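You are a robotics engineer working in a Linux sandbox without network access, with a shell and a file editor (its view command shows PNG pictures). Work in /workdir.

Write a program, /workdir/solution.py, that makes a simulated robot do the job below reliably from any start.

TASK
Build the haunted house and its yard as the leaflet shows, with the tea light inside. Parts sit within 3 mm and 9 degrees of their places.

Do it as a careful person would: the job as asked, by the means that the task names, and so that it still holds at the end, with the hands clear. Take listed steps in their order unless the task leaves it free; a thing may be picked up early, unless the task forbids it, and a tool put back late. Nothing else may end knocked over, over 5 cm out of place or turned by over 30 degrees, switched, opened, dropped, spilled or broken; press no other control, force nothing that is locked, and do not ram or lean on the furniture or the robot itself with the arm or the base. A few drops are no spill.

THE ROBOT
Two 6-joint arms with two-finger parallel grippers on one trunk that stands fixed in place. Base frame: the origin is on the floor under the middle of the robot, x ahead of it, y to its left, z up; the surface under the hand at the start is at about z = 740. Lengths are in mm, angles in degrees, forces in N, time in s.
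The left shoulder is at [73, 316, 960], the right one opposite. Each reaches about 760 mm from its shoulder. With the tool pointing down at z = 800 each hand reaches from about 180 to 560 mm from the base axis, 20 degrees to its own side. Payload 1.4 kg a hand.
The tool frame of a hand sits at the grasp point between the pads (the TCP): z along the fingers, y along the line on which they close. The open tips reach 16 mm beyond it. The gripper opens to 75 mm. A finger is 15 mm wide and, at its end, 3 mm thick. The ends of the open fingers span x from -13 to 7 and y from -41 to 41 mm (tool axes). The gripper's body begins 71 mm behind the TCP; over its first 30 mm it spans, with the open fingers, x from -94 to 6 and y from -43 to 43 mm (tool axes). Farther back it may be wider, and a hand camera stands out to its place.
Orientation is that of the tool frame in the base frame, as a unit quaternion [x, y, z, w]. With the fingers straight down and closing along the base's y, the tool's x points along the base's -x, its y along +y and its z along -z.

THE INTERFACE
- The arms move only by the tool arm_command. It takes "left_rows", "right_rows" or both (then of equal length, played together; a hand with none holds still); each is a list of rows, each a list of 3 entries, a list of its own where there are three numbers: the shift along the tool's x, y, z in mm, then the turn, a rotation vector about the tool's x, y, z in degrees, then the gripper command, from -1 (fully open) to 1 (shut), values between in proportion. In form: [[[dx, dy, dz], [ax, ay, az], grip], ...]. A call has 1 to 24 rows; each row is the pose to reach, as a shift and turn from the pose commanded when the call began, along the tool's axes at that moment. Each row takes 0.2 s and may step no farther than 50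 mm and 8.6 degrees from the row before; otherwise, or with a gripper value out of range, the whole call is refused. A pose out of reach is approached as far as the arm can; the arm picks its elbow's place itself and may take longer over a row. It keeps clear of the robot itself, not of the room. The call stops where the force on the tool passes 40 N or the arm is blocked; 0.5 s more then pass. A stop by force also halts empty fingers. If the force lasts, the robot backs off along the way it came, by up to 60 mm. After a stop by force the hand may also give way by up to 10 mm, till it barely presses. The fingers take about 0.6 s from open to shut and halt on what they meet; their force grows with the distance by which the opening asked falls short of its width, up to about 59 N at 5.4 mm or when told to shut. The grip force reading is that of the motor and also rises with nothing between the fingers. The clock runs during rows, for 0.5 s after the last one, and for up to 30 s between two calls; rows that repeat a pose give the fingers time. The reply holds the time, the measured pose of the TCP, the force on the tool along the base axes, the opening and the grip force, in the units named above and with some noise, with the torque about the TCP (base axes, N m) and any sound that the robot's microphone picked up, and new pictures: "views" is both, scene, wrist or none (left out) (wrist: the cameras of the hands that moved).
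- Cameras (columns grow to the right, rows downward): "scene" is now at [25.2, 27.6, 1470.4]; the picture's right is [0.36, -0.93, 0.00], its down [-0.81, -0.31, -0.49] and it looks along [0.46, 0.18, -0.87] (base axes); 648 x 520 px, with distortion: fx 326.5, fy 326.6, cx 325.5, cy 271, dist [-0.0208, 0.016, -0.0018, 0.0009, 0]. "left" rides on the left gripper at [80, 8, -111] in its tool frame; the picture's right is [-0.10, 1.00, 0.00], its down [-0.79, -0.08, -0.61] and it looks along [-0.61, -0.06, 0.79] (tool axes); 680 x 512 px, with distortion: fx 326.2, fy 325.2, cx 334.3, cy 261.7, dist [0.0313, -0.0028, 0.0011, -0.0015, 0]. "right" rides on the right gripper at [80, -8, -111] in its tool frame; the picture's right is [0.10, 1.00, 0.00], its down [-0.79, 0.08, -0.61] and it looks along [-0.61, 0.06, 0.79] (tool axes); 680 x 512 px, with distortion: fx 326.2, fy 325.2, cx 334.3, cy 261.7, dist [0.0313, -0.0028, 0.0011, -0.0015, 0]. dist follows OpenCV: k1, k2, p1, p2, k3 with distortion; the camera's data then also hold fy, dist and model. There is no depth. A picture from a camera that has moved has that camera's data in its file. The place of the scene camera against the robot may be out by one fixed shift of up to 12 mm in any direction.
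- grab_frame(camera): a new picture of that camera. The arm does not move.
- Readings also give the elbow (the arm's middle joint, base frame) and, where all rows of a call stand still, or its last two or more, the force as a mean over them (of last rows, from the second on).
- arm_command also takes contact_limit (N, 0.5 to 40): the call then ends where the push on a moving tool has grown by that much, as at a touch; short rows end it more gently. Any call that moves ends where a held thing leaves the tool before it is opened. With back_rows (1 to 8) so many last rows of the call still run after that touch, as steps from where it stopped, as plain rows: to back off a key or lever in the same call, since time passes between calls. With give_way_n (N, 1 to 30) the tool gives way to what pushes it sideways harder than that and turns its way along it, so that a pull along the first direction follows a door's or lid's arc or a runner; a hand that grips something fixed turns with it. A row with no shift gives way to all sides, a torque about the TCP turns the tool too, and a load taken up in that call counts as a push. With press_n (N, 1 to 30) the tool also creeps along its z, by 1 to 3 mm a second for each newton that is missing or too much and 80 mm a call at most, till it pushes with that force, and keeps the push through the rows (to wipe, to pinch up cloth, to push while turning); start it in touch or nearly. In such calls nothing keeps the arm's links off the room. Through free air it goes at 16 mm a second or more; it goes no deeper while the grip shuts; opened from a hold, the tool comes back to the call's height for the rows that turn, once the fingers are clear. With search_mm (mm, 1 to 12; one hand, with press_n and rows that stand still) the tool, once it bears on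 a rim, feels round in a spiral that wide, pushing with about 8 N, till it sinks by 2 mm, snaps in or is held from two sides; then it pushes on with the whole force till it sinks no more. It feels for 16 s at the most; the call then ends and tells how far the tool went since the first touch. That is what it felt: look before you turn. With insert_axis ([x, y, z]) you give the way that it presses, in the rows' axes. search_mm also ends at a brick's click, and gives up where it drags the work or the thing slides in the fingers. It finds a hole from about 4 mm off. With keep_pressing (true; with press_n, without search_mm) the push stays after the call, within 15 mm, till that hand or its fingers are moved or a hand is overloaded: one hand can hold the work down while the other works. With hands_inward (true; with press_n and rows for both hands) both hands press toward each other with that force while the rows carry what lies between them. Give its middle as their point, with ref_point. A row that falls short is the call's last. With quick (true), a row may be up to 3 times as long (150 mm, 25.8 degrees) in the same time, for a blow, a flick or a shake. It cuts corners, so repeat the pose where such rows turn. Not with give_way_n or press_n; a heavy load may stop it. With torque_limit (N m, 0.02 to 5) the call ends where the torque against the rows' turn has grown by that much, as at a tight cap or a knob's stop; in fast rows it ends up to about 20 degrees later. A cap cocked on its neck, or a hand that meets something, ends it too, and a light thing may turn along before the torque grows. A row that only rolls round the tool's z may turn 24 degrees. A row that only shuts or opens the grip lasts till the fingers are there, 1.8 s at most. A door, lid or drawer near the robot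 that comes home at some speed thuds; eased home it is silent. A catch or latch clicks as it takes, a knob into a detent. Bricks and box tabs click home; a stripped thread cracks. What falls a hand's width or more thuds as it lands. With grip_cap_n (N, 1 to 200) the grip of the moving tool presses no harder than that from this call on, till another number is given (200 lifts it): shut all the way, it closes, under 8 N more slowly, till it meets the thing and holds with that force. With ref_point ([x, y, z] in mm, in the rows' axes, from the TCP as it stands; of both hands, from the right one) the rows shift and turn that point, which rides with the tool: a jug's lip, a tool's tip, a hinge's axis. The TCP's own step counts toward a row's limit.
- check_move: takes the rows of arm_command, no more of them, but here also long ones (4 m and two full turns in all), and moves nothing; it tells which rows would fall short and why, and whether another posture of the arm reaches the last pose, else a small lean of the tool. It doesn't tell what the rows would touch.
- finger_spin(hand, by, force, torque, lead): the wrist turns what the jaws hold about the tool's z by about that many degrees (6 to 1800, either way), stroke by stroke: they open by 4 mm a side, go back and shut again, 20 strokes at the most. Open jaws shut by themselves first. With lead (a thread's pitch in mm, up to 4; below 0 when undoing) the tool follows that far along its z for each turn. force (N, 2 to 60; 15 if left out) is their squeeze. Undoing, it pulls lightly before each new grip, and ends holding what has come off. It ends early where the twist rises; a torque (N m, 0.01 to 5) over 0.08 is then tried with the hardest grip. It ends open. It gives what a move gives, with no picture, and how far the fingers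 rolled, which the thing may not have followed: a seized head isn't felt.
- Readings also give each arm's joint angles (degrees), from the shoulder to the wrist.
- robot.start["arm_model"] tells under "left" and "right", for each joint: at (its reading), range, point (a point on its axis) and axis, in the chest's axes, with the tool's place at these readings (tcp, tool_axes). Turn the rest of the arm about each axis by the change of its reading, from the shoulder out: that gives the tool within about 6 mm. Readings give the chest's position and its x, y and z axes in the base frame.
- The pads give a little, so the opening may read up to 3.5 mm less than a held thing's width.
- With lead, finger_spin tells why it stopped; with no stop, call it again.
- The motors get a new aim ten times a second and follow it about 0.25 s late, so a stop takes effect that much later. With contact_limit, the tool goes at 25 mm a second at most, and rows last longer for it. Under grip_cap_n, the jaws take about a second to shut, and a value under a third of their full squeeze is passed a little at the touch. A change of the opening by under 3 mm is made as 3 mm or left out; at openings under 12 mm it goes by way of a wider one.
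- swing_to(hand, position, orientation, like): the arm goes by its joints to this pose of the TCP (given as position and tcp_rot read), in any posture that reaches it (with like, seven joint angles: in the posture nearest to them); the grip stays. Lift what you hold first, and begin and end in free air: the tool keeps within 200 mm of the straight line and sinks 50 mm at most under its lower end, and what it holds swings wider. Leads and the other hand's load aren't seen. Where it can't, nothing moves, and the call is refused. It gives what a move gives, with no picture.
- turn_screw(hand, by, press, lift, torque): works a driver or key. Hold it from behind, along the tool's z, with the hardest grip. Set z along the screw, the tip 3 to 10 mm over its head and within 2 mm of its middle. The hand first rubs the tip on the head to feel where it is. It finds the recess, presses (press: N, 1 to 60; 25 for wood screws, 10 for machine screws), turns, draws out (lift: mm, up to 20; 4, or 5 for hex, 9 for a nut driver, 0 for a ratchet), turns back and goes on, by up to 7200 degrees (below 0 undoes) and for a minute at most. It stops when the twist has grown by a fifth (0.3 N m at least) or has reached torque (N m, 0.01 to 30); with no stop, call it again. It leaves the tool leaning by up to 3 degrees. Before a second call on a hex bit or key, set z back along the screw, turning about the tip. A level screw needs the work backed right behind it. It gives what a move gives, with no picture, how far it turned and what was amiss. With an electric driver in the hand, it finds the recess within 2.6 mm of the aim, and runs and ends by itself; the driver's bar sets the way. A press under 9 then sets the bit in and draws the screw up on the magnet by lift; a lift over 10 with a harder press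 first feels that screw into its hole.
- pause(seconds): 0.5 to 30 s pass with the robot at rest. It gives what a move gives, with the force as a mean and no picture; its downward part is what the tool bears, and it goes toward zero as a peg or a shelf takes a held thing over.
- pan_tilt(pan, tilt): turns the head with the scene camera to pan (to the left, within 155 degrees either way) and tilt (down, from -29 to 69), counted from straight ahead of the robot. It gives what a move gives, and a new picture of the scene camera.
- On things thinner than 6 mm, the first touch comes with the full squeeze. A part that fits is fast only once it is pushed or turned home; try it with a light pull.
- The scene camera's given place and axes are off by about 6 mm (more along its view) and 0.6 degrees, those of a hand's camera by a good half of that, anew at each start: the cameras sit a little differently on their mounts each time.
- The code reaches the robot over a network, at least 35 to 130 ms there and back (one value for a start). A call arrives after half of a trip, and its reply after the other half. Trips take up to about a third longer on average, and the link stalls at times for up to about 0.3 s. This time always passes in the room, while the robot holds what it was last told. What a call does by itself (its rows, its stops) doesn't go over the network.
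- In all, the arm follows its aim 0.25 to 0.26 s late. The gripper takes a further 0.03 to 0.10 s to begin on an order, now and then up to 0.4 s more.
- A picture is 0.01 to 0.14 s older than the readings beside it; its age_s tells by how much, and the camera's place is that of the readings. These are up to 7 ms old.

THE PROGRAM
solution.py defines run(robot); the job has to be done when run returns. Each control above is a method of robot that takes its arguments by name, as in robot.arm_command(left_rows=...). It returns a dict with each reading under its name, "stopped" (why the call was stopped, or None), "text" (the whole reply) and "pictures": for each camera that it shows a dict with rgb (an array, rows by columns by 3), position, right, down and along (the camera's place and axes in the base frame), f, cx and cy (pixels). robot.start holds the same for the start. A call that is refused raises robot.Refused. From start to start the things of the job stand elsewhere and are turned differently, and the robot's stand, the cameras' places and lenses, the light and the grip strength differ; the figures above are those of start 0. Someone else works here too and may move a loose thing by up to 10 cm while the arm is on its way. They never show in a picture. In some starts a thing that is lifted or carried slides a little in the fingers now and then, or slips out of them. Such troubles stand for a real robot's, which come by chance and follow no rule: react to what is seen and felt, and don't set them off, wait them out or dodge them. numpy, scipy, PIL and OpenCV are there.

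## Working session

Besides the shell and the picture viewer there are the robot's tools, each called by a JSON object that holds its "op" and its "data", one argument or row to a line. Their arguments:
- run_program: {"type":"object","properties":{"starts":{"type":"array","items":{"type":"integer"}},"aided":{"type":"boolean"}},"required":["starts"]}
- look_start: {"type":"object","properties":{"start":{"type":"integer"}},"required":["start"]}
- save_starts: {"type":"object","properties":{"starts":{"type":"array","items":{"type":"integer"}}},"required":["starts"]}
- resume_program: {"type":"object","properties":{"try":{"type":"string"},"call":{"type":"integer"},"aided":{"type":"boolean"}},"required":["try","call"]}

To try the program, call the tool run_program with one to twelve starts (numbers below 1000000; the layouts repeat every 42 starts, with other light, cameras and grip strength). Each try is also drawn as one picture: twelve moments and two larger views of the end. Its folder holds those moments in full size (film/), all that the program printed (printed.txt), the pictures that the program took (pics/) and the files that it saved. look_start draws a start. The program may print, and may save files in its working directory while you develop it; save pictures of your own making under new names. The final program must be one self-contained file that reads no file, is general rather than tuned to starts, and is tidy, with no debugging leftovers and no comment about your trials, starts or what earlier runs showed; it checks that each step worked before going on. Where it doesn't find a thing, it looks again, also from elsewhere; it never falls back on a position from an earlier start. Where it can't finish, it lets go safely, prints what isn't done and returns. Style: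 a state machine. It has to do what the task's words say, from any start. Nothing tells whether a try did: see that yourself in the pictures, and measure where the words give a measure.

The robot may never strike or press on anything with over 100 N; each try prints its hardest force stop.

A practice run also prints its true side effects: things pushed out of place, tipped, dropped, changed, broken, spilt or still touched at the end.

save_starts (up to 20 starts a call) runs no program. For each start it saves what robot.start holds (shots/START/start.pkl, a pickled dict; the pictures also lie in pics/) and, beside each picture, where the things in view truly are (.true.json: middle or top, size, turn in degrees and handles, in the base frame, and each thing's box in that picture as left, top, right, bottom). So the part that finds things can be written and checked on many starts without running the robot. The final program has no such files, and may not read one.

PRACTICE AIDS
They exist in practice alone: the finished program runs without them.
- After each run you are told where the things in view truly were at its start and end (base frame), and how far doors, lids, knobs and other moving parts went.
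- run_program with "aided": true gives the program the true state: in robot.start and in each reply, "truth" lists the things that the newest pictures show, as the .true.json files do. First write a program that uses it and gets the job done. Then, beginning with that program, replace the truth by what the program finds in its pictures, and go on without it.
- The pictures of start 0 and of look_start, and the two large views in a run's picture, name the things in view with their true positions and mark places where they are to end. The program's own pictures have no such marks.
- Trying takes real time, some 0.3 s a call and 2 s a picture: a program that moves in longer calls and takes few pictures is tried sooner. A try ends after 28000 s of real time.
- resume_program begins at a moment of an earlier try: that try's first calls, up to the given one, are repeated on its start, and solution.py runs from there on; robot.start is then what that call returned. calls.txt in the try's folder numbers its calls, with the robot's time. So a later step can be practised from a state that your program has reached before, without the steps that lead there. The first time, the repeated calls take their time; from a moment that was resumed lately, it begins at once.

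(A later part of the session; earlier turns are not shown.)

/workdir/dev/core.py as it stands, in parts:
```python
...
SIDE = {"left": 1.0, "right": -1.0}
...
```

```bash
cd /workdir/dev; cat src/80_job.py; cat jumps.py; cat harness.py
```

```text
# --------------------------------------------------------------------------
# The job, as a state machine
# --------------------------------------------------------------------------

MOST_TROUBLES, MOST_FITTINGS, MOST_INSPECTIONS = 8, 3, 3


class State(Enum):
    SURVEY = auto()
    CALIBRATE = auto()
    EXAMINE = auto()
    ARRANGE = auto()
    PLAN = auto()
    PICK = auto()
    CARRY = auto()
    FIT = auto()
    RELEASE = auto()
    CHECK = auto()
    RECOVER = auto()
    RETRIEVE = auto()
    INSPECT = auto()
    FINISH = auto()
    END = auto()


class Job:
    def __init__(self, robot):
        rng = np.random.default_rng(1)
        self.robot, self.belief = robot, Belief()
        self.arms, self.eyes = Arms(robot, self.belief, rng), Eyes(robot, self.belief, rng)
        self.finder = Finder(robot, self.belief, self.arms, self.eyes)
        self.spots = STOCK | {name: LYING for name in LOOSE}
        self.planner = Planner(self.belief, self.spots)
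        self.todo, self.undone = list(LEAFLET), []
        self.missing, self.unexamined, self.uncalibrated = list(SEARCHES), set(LOOSE), list(SIDE)
        self.arranged, self.inspections = False, 0
        self.troubles, self.tried = Counter(), {name: [] for name in LEAFLET}
        self.slide = self.hop = self.hand = self.fitting = self.trouble = None
        self.misfits = []  # the spots and manners in which the held piece has not gone in

    def run(self):
        state = State.SURVEY
        while state is not State.END:
            state = self.step(state)
        self.report()

    def report(self):
        if self.undone + self.todo:
            print("Not done:", ", ".join(self.undone + self.todo))
        else:
            print("The haunted house and its yard are built.")

    def step(self, state):
        try:
            return getattr(self, state.name.lower())()
        except (Trouble, self.robot.Refused, ValueError) as trouble:
            print(f"{state.name.lower()}: {trouble}")
            self.trouble = trouble
            blamed = trouble.name if isinstance(trouble, Missing) and trouble.name in LOOSE else self.current()
            self.troubles[blamed] += 1
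            if self.troubles[blamed] > MOST_TROUBLES + 4:
                return State.END if state is State.FINISH else State.FINISH
            return State.RECOVER

    def current(self):
        return self.todo[0] if self.todo else None

    def holding(self):
        return self.hand is not None and self.hand.holds()

    def give_up(self, name):
        """Leave a piece out, and with it those that rest on it."""
        if name in self.todo:
            self.todo.remove(name)
            self.undone.append(name)
        for other in (other for other, spot in LEAFLET.items() if name in spot.mates):
            self.give_up(other)

    def write_off(self, name):
        print("not found:", name)
        self.belief.put(name, None, NOWHERE, [0] * 6)
        self.give_up(name)

    def survey(self):
        hopeless = [name for name in self.missing if name in LOOSE and self.troubles[name] >= MOST_TROUBLES]
        self.unexamined |= set(self.missing) & set(LOOSE)
        lost = self.finder.survey([name for name in self.missing if name not in hopeless])
        if set(lost) & set(BOARDS):
            print("not found:", ", ".join(lost))
            return State.FINISH
        for name in lost + hopeless:
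            self.write_off(name)
        self.missing = []
        return State.CALIBRATE

    def calibrate(self):
        while self.uncalibrated:
            self.finder.calibrate(self.uncalibrated[0])
            self.uncalibrated.pop(0)
        return State.EXAMINE

    def examine(self):
        """Look closely at the loose things that have been moved, or may have been."""
        lying = set(self.planner.lying())
        if lying - self.unexamined:
            self.unexamined |= self.finder.strayed(lying - self.unexamined)
        for name in sorted(self.unexamined & lying):
            self.finder.examine(name)
            self.unexamined.discard(name)
        if self.holding():
            return State.CARRY
        return State.PLAN if self.arranged else State.ARRANGE

    def arrange(self):
        """Draw the base, or a rack, nearer where the arms could not do the rest well."""
        rest = self.todo, self.finder.front
        self.slide = self.slide or self.planner.rack_slide(*rest) or self.planner.base_slide(*rest)
        if self.slide is None:
            self.arranged = True
            return State.PLAN
        for name in self.planner.swept(self.slide):
            self.hop = self.planner.next_hop(name, self.tried[name], aside=True)
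            return State.PICK
        slide, self.slide = self.slide, None
        handle = self.planner.handle(slide)
        if handle is None:
            raise NoWay(f"no way to hold the {slide.board}")
        self.hand = Hand(self.finder, handle.start.hand, handle.start.name, handle.start.grasps[handle.index])
        self.hand.take_hold(0)
        self.planner.slid[slide.board] += 1
        self.unexamined.update(Room(self.belief).lying_on(slide.board))
        self.hand.drag(slide.board, slide.goal)
        if not self.hand.sight():
            raise Missing(slide.board)
        return State.EXAMINE

    def plan(self):
        if self.troubles[self.current()] >= MOST_TROUBLES:
            self.give_up(self.current())
        if not self.todo:
            return State.INSPECT
        if self.spots[self.current()] is LEAFLET[self.current()] and self.finder.confirm(self.current()):
            self.todo.remove(self.current())
            return State.PLAN
        self.slide = self.planner.rack_slide(self.todo, self.finder.front)
        if self.slide:
            return State.ARRANGE
        name = self.planner.in_the_way(self.current())
        self.hop = self.planner.next_hop(name or self.current(), self.tried[name or self.current()], aside=bool(name))
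        return State.PICK

    def pick(self):
        start, index = self.hop.start, self.hop.index
        self.hand = Hand(self.finder, start.hand, start.name, start.grasps[index])
        self.fitting, self.misfits = None, []
        self.tried[start.name].append((start.hand, index))
        self.hand.take_hold(start.manner(index))
        place = self.belief.things[start.name].nominal
        self.hand.attach()
        if self.spots[start.name] is LEAFLET[start.name] and start.spot.joint == "lap":
            self.fitting = Fitting(self.hand, LEAFLET[start.name], place, 0)
            if self.fitting.engaged():
                return State.FIT
        if not self.hand.draw_out(start.spot, start.spot.stroke):
            self.hand.leave(start.spot, place)
            raise Trouble(f"the {start.name} binds")
        return State.CARRY

    def carry(self):
        end, manner = self.planner.end_for(self.hop, self.misfits)
        self.fitting = Fitting(self.hand, end.spot, end.pose, manner)
        self.fitting.arrive()
        return State.FIT

    def fit(self):
        fitting = self.fitting
        for attempt in range(MOST_FITTINGS):
            fitting.measure(from_elsewhere=attempt > 1)
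            if fitting.insert() or not fitting.back_out():
                return State.RELEASE
        self.misfits.append((fitting.spot, fitting.manner))
        if fitting.spot.joint != "pegs":
            self.unexamined.update(self.planner.lying())
        raise Trouble(f"the {fitting.name} does not go in")

    def release(self):
        self.spots[self.hand.name] = self.fitting.spot
        self.hand.leave(self.fitting.spot, self.fitting.pose)
        return State.CHECK

    def check(self):
        name, fitting = self.hand.name, self.fitting
        if fitting.spot.joint == "flat":
            self.unexamined.add(name)
            return State.EXAMINE
        if not self.finder.confirm(name, [camera for camera in (fitting.watcher, fitting.side) if camera]):
            self.belief.loosen(name, LOOSE_IN_PLACE)
            raise Trouble(f"the {name} does not sit in its place")
        if fitting.spot is LEAFLET[name]:
            self.todo.remove(name)
        return State.EXAMINE

    def recover(self):
        """Get the hand free, and go on from what the trouble has left."""
        if isinstance(self.trouble, NoRoute) and self.hand is not None:
            with suppress(NoRoute):
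                self.arms.park(OTHER[self.hand.side])
        if self.holding() and not self.hand.grips():
            return State.RETRIEVE
        if self.holding() and self.fitting and self.fitting.engaged():
            return State.RELEASE
        if self.holding():
            self.hand.get_clear(self.fitting.spot if self.fitting else self.hop.start.spot)
        elif self.hand is not None and self.arms.grips[self.hand.side] == 1:
            self.hand.let_go()
            self.hand.withdraw()
        if isinstance(self.trouble, NoRoute):
            self.arms.park_both()
        if isinstance(self.trouble, NoWay):
            self.arranged, self.slide = False, None
            if self.troubles[self.current()] > 1:
                self.missing = self.planner.lying()
        if isinstance(self.trouble, Missing):
            self.missing = [name for name in SEARCHES if name == self.trouble.name or name in self.missing]
            self.arranged &= self.trouble.name != "base"
        return State.SURVEY if self.missing else State.CALIBRATE

    def retrieve(self):
        """Find a piece that has slipped from the fingers: in the joint that it was over, or else on the table."""
        name, last = self.hand.name, self.belief.pose(self.hand.name)
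        self.belief.attach(name, None, LOOSE_IN_PLACE)
        self.hand.let_go()
        self.hand.withdraw()
        for station in filter(None, (self.hop.start, self.fitting)):
            spot = station.spot
            if spot.board and gap(self.belief.pose(spot.board) @ station.pose, last)[0] < spot.stroke + 30:
                self.belief.put(name, spot.board, station.pose, SEATED)
                if self.finder.confirm(name):
                    self.spots[name] = self.spots[name] if station is self.hop.start else spot
                    return State.PLAN
        self.spots[name] = LYING
        if name in LOOSE:
            self.belief.put(name, None, flat(*last[:2, 3], TOP, 0), LOOSE_MOVES)
            self.missing.append(name)
            return State.SURVEY
        self.write_off(name)
        return State.PLAN

    def inspect(self):
        """Look over the whole work; a piece that has come out of its place is fitted anew, unless others rest on it."""
        self.inspections += 1
        built = [name for name in LEAFLET if name not in self.undone]
        for name in self.finder.displaced(built):
            covered = name == "tea light" or any(name in LEAFLET[other].mates for other in built)
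            self.belief.loosen(name, LOOSE_IN_PLACE)
            (self.undone if covered or self.inspections >= MOST_INSPECTIONS else self.todo).append(name)
        return State.PLAN if self.todo else State.FINISH

    def finish(self):
        if self.holding():
            self.hand.set_down()
        self.arms.park_both()
        return State.END


def run(robot):
    Job(robot).run()
import re,glob,sys,numpy as np
for run in sorted(sum((glob.glob(f'/workdir/runs/{p}') for p in sys.argv[1:]),[])):
    try: L=open(run+'/log.txt').read().split('\n')
    except FileNotFoundError: continue
    state=None
    for i,l in enumerate(L):
        m=re.match(r' *([\d.]+) #(\d+) ([A-Z]+) (.*) cpu',l)
        if m: state=m.group(3)
        m=re.match(r' *([\d.]+) #(\d+) +([lr]) (.*): ok sh (\S+) am (\S+) su (\S+) d \[(.*)\]',l)
        if m and state=='FIT' and m.group(4) not in('base','left rack','right rack','fingers'):
            d=np.array(m.group(8).split(),float)
            if np.linalg.norm(d[:3])>4.5 or np.linalg.norm(d[3:])>8:
                prev=re.search(r'sh (\S+) am (\S+) su (\S+)',L[i-2]); 
                nxt=[re.search(r'([lr]) .*: (ok|NO) sh (\S+)',x) for x in L[i+1:i+60] if f' {m.group(4)}: ok' in x or f' {m.group(4)}: NO' in x][:3]
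                ins=next((x for x in L[i:] if 'INSERT' in x),'').split('INSERT')[-1]
                print(run[-12:],'#'+m.group(2),m.group(3),m.group(4),'sh',prev and prev.group(1),'->',m.group(5),'am',m.group(6),'su',m.group(7),d,[x.group(1)+x.group(3) for x in nxt],ins.split()[-2:], ins.split()[-6] if ins else '')
"""development only: counts calls, logs fits and steps, saves checkpoints"""
import os; os.environ['OMP_NUM_THREADS']='1'; os.environ['OPENBLAS_NUM_THREADS']='1'
from load import *
import traceback, functools, resource
cv2.setNumThreads(1)
LOG=[None]; NOW=[0.0,0]
def log(*a):
    if LOG[0] is None: LOG[0]=open('log.txt','a',buffering=1)
    print(f'{NOW[0]:6.1f} #{NOW[1]}',*a,file=LOG[0])
core.print=lambda *a:(log('PRINT',*a),print(f'{NOW[0]:.0f}',*a))
def r1(v): return '['+' '.join(f'{x:.1f}' for x in v)+']'
class Counted:
    def __init__(s,robot,n=0): s._r=robot; s.n=n; s.start=robot.start; s.Refused=robot.Refused; s.last=robot.start; s.log=[]; s.seen={}; s.note(robot.start)
    def note(s,r):
        for x in r.get('truth') or []:
            key=(x['name'],*x['centre'],x.get('yaw'),x.get('tilt'))
            if key not in s.seen and NOW[0]>=0: s.seen[key]=1; log('      TRUTH',x['name'],x['centre'],'yaw',x.get('yaw'),'tilt',x.get('tilt'))
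    def __getattr__(s,k):
        f=getattr(s._r,k)
        def g(*a,**kw):
            r=f(*a,**kw); s.n+=1; s.last=r; NOW[:]=r.get('t',NOW[0]),s.n; s.note(r)
            s.log.append((s.n,k,kw,{a:b for a,b in r.items() if a not in('pictures','text')}))
            if r.get('heard'): log('      SOUND',r['heard'])
            return r
        return g
def save(obj,name):
    class P(pickle.Pickler):
        def persistent_id(s,o): return 'robot' if isinstance(o,Counted) else None
    P(open(name,'wb')).dump(obj)
def restore(name,robot):
    class U(pickle.Unpickler):
        def persistent_load(s,p): return robot
    return U(open(name,'rb')).load()
def wrap(cls,name):
    def deco(g):
        f=getattr(cls,name); setattr(cls,name,lambda self,*a,**k:g(f,self,*a,**k))
    return deco
@wrap(Eyes,'take')
def _(f,self,camera):
    p=f(self,camera); p.n=self.robot.n; p.state=(self.belief.x.copy(),); return p
@wrap(Eyes,'thing')
def _(f,self,picture,name,*a,**k):
    self.label=name
    try: return f(self,picture,name,*a,**k)
    finally: self.label='fingers'
@wrap(Eyes,'match')
def _(f,self,picture,edges,relation,*a,**k):
    T0=relation(self.belief.x); fit=f(self,picture,edges,relation,*a,**k); label=getattr(self,'label','fingers')
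    if fit is not None:
        fit.info=(picture,edges,label,untwist(inv(T0)@fit.pose))
        log(f'        ({picture.camera[0]} {label}: sh {fit.share:.2f} am {fit.amount:.0f} su {fit.surprise:.0f} d {r1(fit.info[3])})')
    return fit
@wrap(Eyes,'accept')
def _(f,self,fit):
    if fit is not None:
        picture,edges,label,d=fit.info; n=getattr(picture,'n',NOW[1])
        log(f'      {picture.camera[0]} {label}: {"ok" if fit else "NO"} sh {fit.share:.2f} am {fit.amount:.0f} su {fit.surprise:.0f} d {r1(d)}')
        picture.marks=getattr(picture,'marks',[])+[(picture.project(apply(fit.pose,edges.points)).astype(np.float32),bool(fit),label)]
        pickle.dump((picture.camera,picture.marks),open(f'fit_{n:04d}.pkl','wb'))
    return f(self,fit)
@wrap(Arms,'play')
def _(f,self,hand,aims,**k):
    try: return f(self,hand,aims,**k)
    finally:
        a=self.belief.arms[hand]; F=JOB[0].fitting; who=sys._getframe(2).f_code.co_name+'<'+sys._getframe(3).f_code.co_name
        extra=''
        if STATE[0] is State.FIT and F.side==hand and F.hand.holds():
            extra='state '+r1(F.state())
            if F.manner: extra+=' edge '+r1(F.leading(F.state()))
        log(f'    {hand[0]} {who} rows {len(aims)} lag {r1(self.aims[hand][:3,3]-a.reading[:3,3])} w {a.opening:.1f} F {r1(self.robot.last.get(hand+'_contact_force',[0]))} {extra}')
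@wrap(Fitting,'glance')
def _(f,self):
    s=f(self); who=sys._getframe(2).f_code.co_name
    log(f'  GLANCE {who} {self.name} aim {r1(self.aim)} read {r1(self.leading(self.state()))} seen {r1(self.leading(s))} state {r1(s)}'); return s
@wrap(Fitting,'insert')
def _(f,self):
    t=NOW[0]; r=f(self); log(f'  INSERT {self.name} {self.side} {self.spot.joint} manner {self.manner} {"OK" if r else "FAIL"} {NOW[0]-t:.0f}s'); return r
@wrap(Hand,'draw_out')
def _(f,self,*a):
    r=f(self,*a); log(f'    drawn {self.name} {r}'); return r
@wrap(Finder,'strayed')
def _(f,self,names):
    o=f(self,names); log('    strayed',sorted(o),'of',sorted(names)); return o
@wrap(Finder,'offset')
def _(f,self,picture,name):
    o=f(self,picture,name); log('    offset',name,None if o is None else r1(o)); return o
JOB=[None]; STATE=[None]
def drive(robot,prepare=None,limit=1e9,resume=None):
    R=Counted(robot); state=State.SURVEY
    if resume: J,state,R.n=restore(resume,R); J.belief.read(robot.start)
    else: J=Job(R)
    JOB[0]=J
    if prepare: state=prepare(J) or state
    try:
        while state is not State.END:
            if state in (State.PLAN,State.ARRANGE,State.CARRY,State.INSPECT): save((J,state,R.n),f'ck_{R.n:04d}.pkl')
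            if NOW[0]>limit and state in (State.PLAN,State.RECOVER,State.ARRANGE): state=State.FINISH
            STATE[0]=state; log(state.name,J.current(),f'cpu {time.process_time():.0f}'); new=J.step(state)
            if state in (State.PLAN,State.ARRANGE) and new is State.PICK:
                h=J.hop; log('  hop',h.start.name,h.start.hand,f'grasp {h.index} cost {h.cost:.1f}','to place' if h.end.spot is LEAFLET[h.start.name] else f'to stop {h.end.spot.board} {r1(h.end.spot.place[:2,3])}')
            if state in (State.SURVEY,State.EXAMINE,State.ARRANGE) and J.planner.lying():
                for n in SEARCHES: T=J.belief.pose(n); log('  at',n,r1(T[:3,3]),f'yaw {heading(T):.1f} tilt {tilt_of(T):.1f}')
            state=new
        J.report()
    except Exception:
        log(traceback.format_exc()); print(traceback.format_exc()[-600:])
    pickle.dump(R.log,open('calls.pkl','wb'))
    log('end rss',resource.getrusage(resource.RUSAGE_SELF).ru_maxrss//1024,'cpu',time.process_time())
```

```bash
cd /workdir/dev; cat > q4.py <<'EOF'
import glob,pickle,sys,numpy as np
from load import *
out=[]
for run in sorted(sum((glob.glob(f'/workdir/runs/{p}') for p in sys.argv[1:]),[])):
    try: L=pickle.load(open(run+'/calls.pkl','rb'))
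    except Exception: continue
    for n,k,kw,r in L:
        if k!='arm_command': continue
        for h in SIDE:
            if h+'_rows' in kw:
                q=np.array(r[h+'_joint angles']); m=r[h+'_moment']; F=r[h+'_contact_force']
                out.append((run[-12:],n,h,q,np.array(m),np.array(F)))
print(len(out))
Q=np.array([o[3] for o in out]); M=np.array([o[4] for o in out])
print(Q.min(0),Q.max(0))
import collections
sel=[o for o in out if abs(o[3][4 if len(o[3])==7 else 3])>76]
print(len(sel), len(out[0][3]))
pickle.dump(out,open('/workdir/tmp/q4.pkl','wb'))
EOF
python3 q4.py '03[0-6]_*' '02[6-9]_*'; grep -n "joints" src/30_belief.py
```

```text
25367
[ -50.   -67.9    0.    19.2  -80.9    9.3 -116.2] [ 86.9  79.8   0.  169.   88.2 166.  115.3]
701 7
27:    joints: np.ndarray = None
77:            joints = np.delete(np.array(reply[hand + "_joint angles"], float), 2)
78:            if arm.joints is not None:
79:                self._follow(hand, joints - arm.joints)
80:            arm.reading, arm.joints = reading, joints
111:        """Where the tool truly is when the joints read so."""
115:        """About what the joints read when the tool is truly at these poses."""
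130:            return self.correction(name, arm.joints, x, arm.play) @ arm.reading
```

```bash
cd /workdir/dev; cat src/30_belief.py src/35_room.py
```

```text
# --------------------------------------------------------------------------
# What is known: one Kalman filter over the arms' errors and the things' poses
# --------------------------------------------------------------------------

ARM_ERRORS = {  # block: spread before anything is seen
    "stand": [2.5, 2.5, 1.5, 0.2, 0.2, 0.3],
    "zero": [0.7, 1.0, 1.0, 2.0, 2.0, 3.0],
    "gain": [0.15, 0.3, 0.2, 0.25, 0.25, 0.15],
    "sag": [0.1, 0.15, 0.4, 0.5],
    "wobble": [0.04, 0.04, 0.05, 0.15, 0.1, 0.12],
    "mount": [2.3, 2.0, 4.5, 0.3, 0.3, 0.3],
}
MIDDLE_POSTURE = np.array([0, 40, 70, 60, 90, 0.0])
BACKLASH = 0.125


@dataclass
class Thing:
    kind: str
    parent: str  # a thing, a hand or None for the room
    nominal: np.ndarray


@dataclass
class ArmState:
    reading: np.ndarray = None
    joints: np.ndarray = None
    opening: float = FULL_OPENING
    play: float = 0.0  # how far the first joint's link trails its motor


class Belief:
    def __init__(self):
        self.blocks, self.x, self.P = {}, np.zeros(0), np.zeros((0, 0))
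        self.things, self.keep_out = {}, []
        self.arms = {hand: ArmState() for hand in SIDE}
        for hand in SIDE:
            for block, spread in ARM_ERRORS.items():
                self.restart((hand, block), spread)
        self.restart(("scene", "mount"), [7, 7, 10, 0.6, 0.6, 0.6])

    def restart(self, key, spread):
        if key not in self.blocks:
            self.blocks[key] = np.arange(len(spread)) + len(self.x)
            self.x, self.P = np.pad(self.x, (0, len(spread))), np.pad(self.P, (0, len(spread)))
        at = self.blocks[key]
        self.x[at] = self.P[at] = self.P[:, at] = 0
        self.P[at, at] = np.square(spread)

    def loosen(self, name, spread, frame=np.eye(4)):
        """Allow for a small move of a thing, along and about the axes of a frame within it."""
        at = self.blocks[name]
        moves = untwist(frame @ twist(0.01 * np.diag(spread)) @ inv(frame)) * 100
        self.P[np.ix_(at, at)] += moves.T @ moves

    def spread(self, name):
        at = self.blocks[name]
        return np.sqrt(self.P[at, at])

    def put(self, name, parent, pose, spread):
        """Believe a thing to be at a pose in its parent's frame."""
        self.things[name] = Thing(kind_of(name), parent, pose)
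        self.restart(name, spread)

    def attach(self, name, parent, spread):
        self.put(name, parent, inv(self.pose(parent)) @ self.pose(name), spread)

    def children(self, parent):
        return [name for name, thing in self.things.items() if thing.parent == parent]

    def read(self, reply):
        for hand, arm in self.arms.items():
            if hand + "_position" not in reply:
                continue
            reading = shift(*reply[hand + "_position"])
            reading[:3, :3] = Rotation.from_quat(reply[hand + "_tcp_rot"]).as_matrix()
            joints = np.delete(np.array(reply[hand + "_joint angles"], float), 2)
            if arm.joints is not None:
                self._follow(hand, joints - arm.joints)
            arm.reading, arm.joints = reading, joints
            arm.opening = reply[hand + "_grip_width"]

    def _follow(self, hand, moved):
        """A moving arm takes up its backlash and forgets its last small errors."""
        arm = self.arms[hand]
        arm.play = float(np.clip(arm.play - moved[0], -BACKLASH, BACKLASH))
        kept = np.exp(-np.maximum(abs(moved) - 0.1, 0) / 3 - max(norm(moved) - 0.2, 0) / 25)
        at = self.blocks[hand, "wobble"]
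        self.x[at] *= kept
        self.P[at] *= kept[:, None]
        self.P[:, at] *= kept
        self.P[at, at] += (1 - kept**2) * np.square(ARM_ERRORS["wobble"])

    def joint_errors(self, hand, q, x, play):
        part = {block: x[..., self.blocks[hand, block]] for block in ARM_ERRORS}
        errors = part["zero"] + part["wobble"] + part["gain"] * np.radians(q - MIDDLE_POSTURE)
        errors[..., 0] += play
        errors[..., 1:5] += part["sag"] * hand_weight_torques(hand, q)
        return errors

    def stand(self, hand, x):
        shoulder = shift(*SHOULDER * (1, SIDE[hand], 1))
        return shoulder @ twist(x[..., self.blocks[hand, "stand"]]) @ inv(shoulder)

    def correction(self, hand, q, x=None, play=0.0):
        """The pose that turns a tool reading at this posture into the tool's true pose."""
        x = self.x if x is None else x
        return self.stand(hand, x) @ forward(hand, q + self.joint_errors(hand, q, x, play)) @ inv(forward(hand, q))

    def tools(self, hand, postures):
        """Where the tool truly is when the joints read so."""
        return self.stand(hand, self.x) @ forward(hand, postures + self.joint_errors(hand, postures, self.x, 0.0))

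    def postures(self, hand, tools):
        """About what the joints read when the tool is truly at these poses."""
        return backward(hand, inv(self.stand(hand, self.x)) @ tools) - self.x[self.blocks[hand, "zero"]]

    def posture(self, hand, tool):
        """Just what they read at one pose."""
        q = self.postures(hand, tool)
        return q + self.x[self.blocks[hand, "zero"]] - self.joint_errors(hand, q, self.x, self.arms[hand].play)

    def pose(self, name, x=None):
        """True pose of a thing or a tool in the room; rows of states give an array of poses."""
        x = self.x if x is None else x
        if name is None:
            return np.eye(4)
        if name in SIDE:
            arm = self.arms[name]
            return self.correction(name, arm.joints, x, arm.play) @ arm.reading
        return self.pose(self.things[name].parent, x) @ self.local(name, x)

    def local(self, name, x=None):
        return self.things[name].nominal @ twist((self.x if x is None else x)[..., self.blocks[name]])

    def mount(self, hand, x=None):
        return camera_mount(hand) @ twist((self.x if x is None else x)[..., self.blocks[hand, "mount"]])

    def camera(self, picture, x=None):
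        x = self.x if x is None else x
        if picture.camera in SIDE:
            return self.pose(picture.camera, x) @ self.mount(picture.camera, x)
        return picture.given @ twist(x[..., self.blocks["scene", "mount"]])

    def predict(self, relation):
        """A pose that depends on the state: its value, Jacobian and covariance."""
        poses = relation(np.vstack([self.x, self.x + 1e-3 * np.eye(len(self.x))]))
        H = untwist(inv(poses[0]) @ poses[1:]).T / 1e-3
        return poses[0], H, H @ self.P @ H.T + np.diag([1e-3] * 3 + [1e-4] * 3)

    def learn(self, relation, H, prior, found, posterior):
        """Take over the pose and covariance that a measurement gave for a relation."""
        gain = self.P @ H.T @ inv(prior)
        for _ in range(3):
            self.x = self.x + gain @ untwist(inv(relation(self.x)) @ found)
        self.P = self.P - gain @ (prior - posterior) @ gain.T
        self.P = (self.P + self.P.T) / 2
# --------------------------------------------------------------------------
# The room at one moment: what is in the way of a hand or of a camera
# --------------------------------------------------------------------------

FAR = 30.0  # clearances are not told apart beyond this
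ROBOT_BOXES = np.array([[(-90, -450, 790), (170, 450, 866)], [(-70, -30, 860), (10, 50, 1600)]], float)
HOME = np.array([-8, -5, 100, 62, 90, -8.0])
PARKED = np.array([-45, -10, 100, 70, 90, 0.0])


def box_distance(points, box):
    beyond = np.maximum(box[0] - points, points - box[1])
    return norm(np.maximum(beyond, 0)) + np.minimum(beyond.max(-1), 0)


class Room:
    def __init__(self, belief):
        self.belief = belief
        self.poses = {name: belief.pose(name) for name in belief.things}
        self.tools = {hand: belief.pose(hand) for hand in SIDE}
        self.postures = {hand: arm.joints for hand, arm in belief.arms.items()}
        self.openings = {hand: arm.opening for hand, arm in belief.arms.items()}
        self.loads = {hand: belief.children(hand) for hand in SIDE}
        self.keep_out = list(belief.keep_out)

    def suppose(self, hand, tool, opening=None):
        """Imagine a hand, with its load, at another pose."""
        for name in self.loads[hand]:
            self.poses[name] = tool @ inv(self.tools[hand]) @ self.poses[name]
        self.tools[hand], self.postures[hand] = tool, np.nan_to_num(self.belief.postures(hand, tool))
        self.openings[hand] = self.openings[hand] if opening is None else opening
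        return self

    def with_poses(self, poses):
        room = copy.copy(self)
        room.poses = self.poses | poses
        return room

    def lying_on(self, board):
        """The loose things that lie on a board."""
        size = SHAPES[kind_of(board)][0].box[1, :2]
        return [name for name in LOOSE if self.belief.things[name].parent is None
                and (abs((inv(self.poses[board]) @ self.poses[name])[:2, 3]) < size).all()]

    def moved(self, board, pose):
        """The room after a board has moved, with what is on it."""
        move = pose @ inv(self.poses[board])
        return self.with_poses({name: move @ self.poses[name]
                                for name in [board, *self.belief.children(board), *self.lying_on(board)]})

    def emptied(self):
        """The room with nothing in the hands."""
        room = copy.copy(self)
        room.loads = {hand: [] for hand in SIDE}
        return room

    def solids(self, skip=()):
        return [(name, prism, pose @ prism.frame) for name, pose in self.poses.items() if name not in skip
                for prism in SHAPES[kind_of(name)]]

    def distances(self, points, skip=()):
        """Distance of each point (n, 3) to the things and to the table."""
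        least = np.minimum(points[:, 2] - TABLE_Z, FAR)
        for _, prism, frame in self.solids(skip):
            corners = apply(frame, block(*prism.box.T))
            low, high = corners.min(0) - FAR, corners.max(0) + FAR
            near = np.flatnonzero(points[:, 2] < high[2])
            near = near[((points[near] > low) & (points[near] < high)).all(1)]
            least[near] = np.minimum(least[near], prism.distance(apply(inv(frame), points[near])))
        return least

    def skin(self, hand, opening):
        """Points on a hand and its load, in the tool's frame."""
        return np.concatenate([hand_skin(hand, round(opening))] + [
            apply(inv(self.tools[hand]) @ self.poses[name], SKINS[kind_of(name)]) for name in self.loads[hand]])

    def balls(self, hand, tools):
        return arm_balls(links(hand, np.nan_to_num(self.belief.postures(hand, tools))))

    def clearance(self, hand, tools, opening=None, skip=(), alone=False, rough=False):
        """Least room round an arm, its hand and its load, for each of an array of tool poses."""
        opening = self.openings[hand] if opening is None else opening
        skin = self.skin(hand, opening)
        skip = [*skip, *self.loads[hand], *(self.loads[OTHER[hand]] if alone else ())]
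        points = apply(tools, skin[::3] if rough else skin)
        least = self.distances(points.reshape(-1, 3), skip).reshape(points.shape[:2]).min(1)
        few = points[:, ::1 if rough else 3]
        balls = self.balls(hand, tools)
        boxes = [(np.eye(4), box) for box in ROBOT_BOXES] + self.keep_out
        for frame, box in boxes:
            least = np.minimum(least, box_distance(apply(inv(frame), few), box).min(1))
        for frame, box in boxes + [(frame, prism.box) for _, prism, frame in self.solids(skip)]:
            least = np.minimum(least, (box_distance(apply(inv(frame), balls[:, 2:]), box) - ARM_RADII[2:]).min(1))
        own = norm(few[:, :, None] - balls[:, None, :10]) - ARM_RADII[:10] + 10
        least = np.minimum(least, own.min((1, 2)))
        return least if alone else np.minimum(least, self._from_other_arm(hand, few, balls))

    def from_other_arm(self, hand, tools):
        return self._from_other_arm(hand, apply(tools, self.skin(hand, self.openings[hand])[::3]), self.balls(hand, tools))

    def _from_other_arm(self, hand, points, balls):
        other = OTHER[hand]
        theirs = arm_balls(links(other, self.postures[other]))
        between_arms = norm(balls[:, :, None] - theirs) - ARM_BERTHS[:, None] - ARM_BERTHS
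        least = np.minimum(between_arms.min((1, 2)), (norm(points[:, :, None] - theirs) - ARM_BERTHS).min((1, 2)))
        for hull, frame in hand_solids(other, self.openings[other]):
            back = inv(self.tools[other] @ frame)
            least = np.minimum(least, hull.distance(apply(back, points)).min(1))
            least = np.minimum(least, (hull.distance(apply(back, balls)) - ARM_BERTHS).min(1))
        return least - 10

    def hidden(self, points, eye, camera, skip=(), snug=()):
        """Which points an eye does not see. Things in `snug` may touch the points."""
        hidden = np.zeros(len(points), bool)
        for name, prism, frame in self.solids(skip):
            back = inv(frame)
            hidden |= prism.hides(apply(back, points), apply(back, [eye])[0], -0.35 if name in snug else 1.0)
        for box in ROBOT_BOXES[:1]:
            hidden |= np.less(*ray_in_box(points, eye, box))
        for hand in SIDE:
            for hull, frame in hand_solids(hand, self.openings[hand])[:-2 if hand == camera else None]:
                back = inv(self.tools[hand] @ frame)
                hidden |= hull.hides(apply(back, points), apply(back, [eye])[0], 1.0 if hand == camera else 2.5)
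            balls = arm_balls(links(hand, self.postures[hand])) - eye
            ways = points - eye
            along = np.clip(ways @ balls.T / (ways**2).sum(1)[:, None], 0, 1)
            hidden |= (norm(along[..., None] * ways[:, None] - balls) < ARM_RADII).any(1)
        return hidden

    def edges_seen(self, name, view, camera, lens):
        """The edges of a thing that a camera at the pose `view` shows."""
        pose = self.poses[name]
        edges = facing_edges(SHAPES[kind_of(name)], (inv(pose) @ view)[:3, 3])
        points = apply(inv(view) @ pose, edges.points)
        edges = edges[lens.shows(lens.project(points)) & (points[:, 2] > 30)]
        snug = [self.belief.things[name].parent, *BOARDS]
        return edges[~self.hidden(apply(pose, edges.points), view[:3, 3], camera, [name], snug)]

    def route(self, hand, goal, rng, margin=14.0):
        """Postures that lead to the goal with room to spare, or None."""
        ends = np.array([self.postures[hand], goal])
        tools = self.belief.tools(hand, ends)
        at_ends = self.clearance(hand, tools)

        def free(a, b):
            count = int(way_length(hand, a, b) / 14) + 2
            way = self.belief.tools(hand, a + np.linspace(0, 1, count)[:, None] * (b - a))
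            need = np.minimum(margin, np.min([at_ends[i] - 2 + 0.15 * gap(tools[i], way)[0] for i in (0, 1)], 0))
            return all((self.clearance(hand, way[k::3]) >= need[k::3]).all() for k in range(min(3, count)))

        nodes = [*ends, HOME]
        for q, tool in zip(ends, tools):
            nodes += [q - (0, lift, 0, 0, 0, 0) for lift in (7, 18, 35)]
            nodes += [self.belief.postures(hand, T) for T in (shift(z=40) @ tool, shift(z=100) @ tool, tool @ shift(z=-50))]
        known = {}
        for _ in range(4):
            nodes = nodes[:2] + [q for q in nodes[2:] if slack(q) > 0.5]
            way = lazy_search(np.array(nodes), free, known)
            if way is not None:
                return [nodes[i] for i in way[1:]]
            more = ends[rng.integers(0, 2, 40)] + rng.normal(0, 18, (40, 6)) - (0, 15, 0, 0, 0, 0)
            more = more[slack(more) > 2]
            nodes += list(more[self.clearance(hand, self.belief.tools(hand, more)) > margin][:8])
        return None


def way_length(hand, a, b):
    """About how far the hand's farthest point goes between two postures."""
    way = forward(hand, a + np.linspace(0, 1, 5)[:, None] * (b - a))
    distances, angles = gap(way[:-1], way[1:])
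    return distances.sum() + 1.5 * angles.sum()


def lazy_search(nodes, free, known, most=40):
    """Shortest way from node 0 to node 1; only the links that it would use are checked."""
    lengths = norm((nodes[:, None] - nodes) * (1, 1, 1, 0.6, 0.6, 0.4)) + 5
    for _ in range(most):
        for (i, j), is_free in known.items():
            lengths[i, j] = lengths[j, i] = lengths[i, j] if is_free else np.inf
        costs, before = dijkstra(lengths, indices=0, return_predecessors=True)
        if np.isinf(costs[1]):
            return None
        way = [1]
        while way[0] != 0:
            way.insert(0, before[way[0]])
        for link in (tuple(sorted(pair)) for pair in zip(way, way[1:])):
            if link not in known:
                known[link] = free(nodes[link[0]], nodes[link[1]])
            if not known[link]:
                break
        else:
            return way
    return None
```

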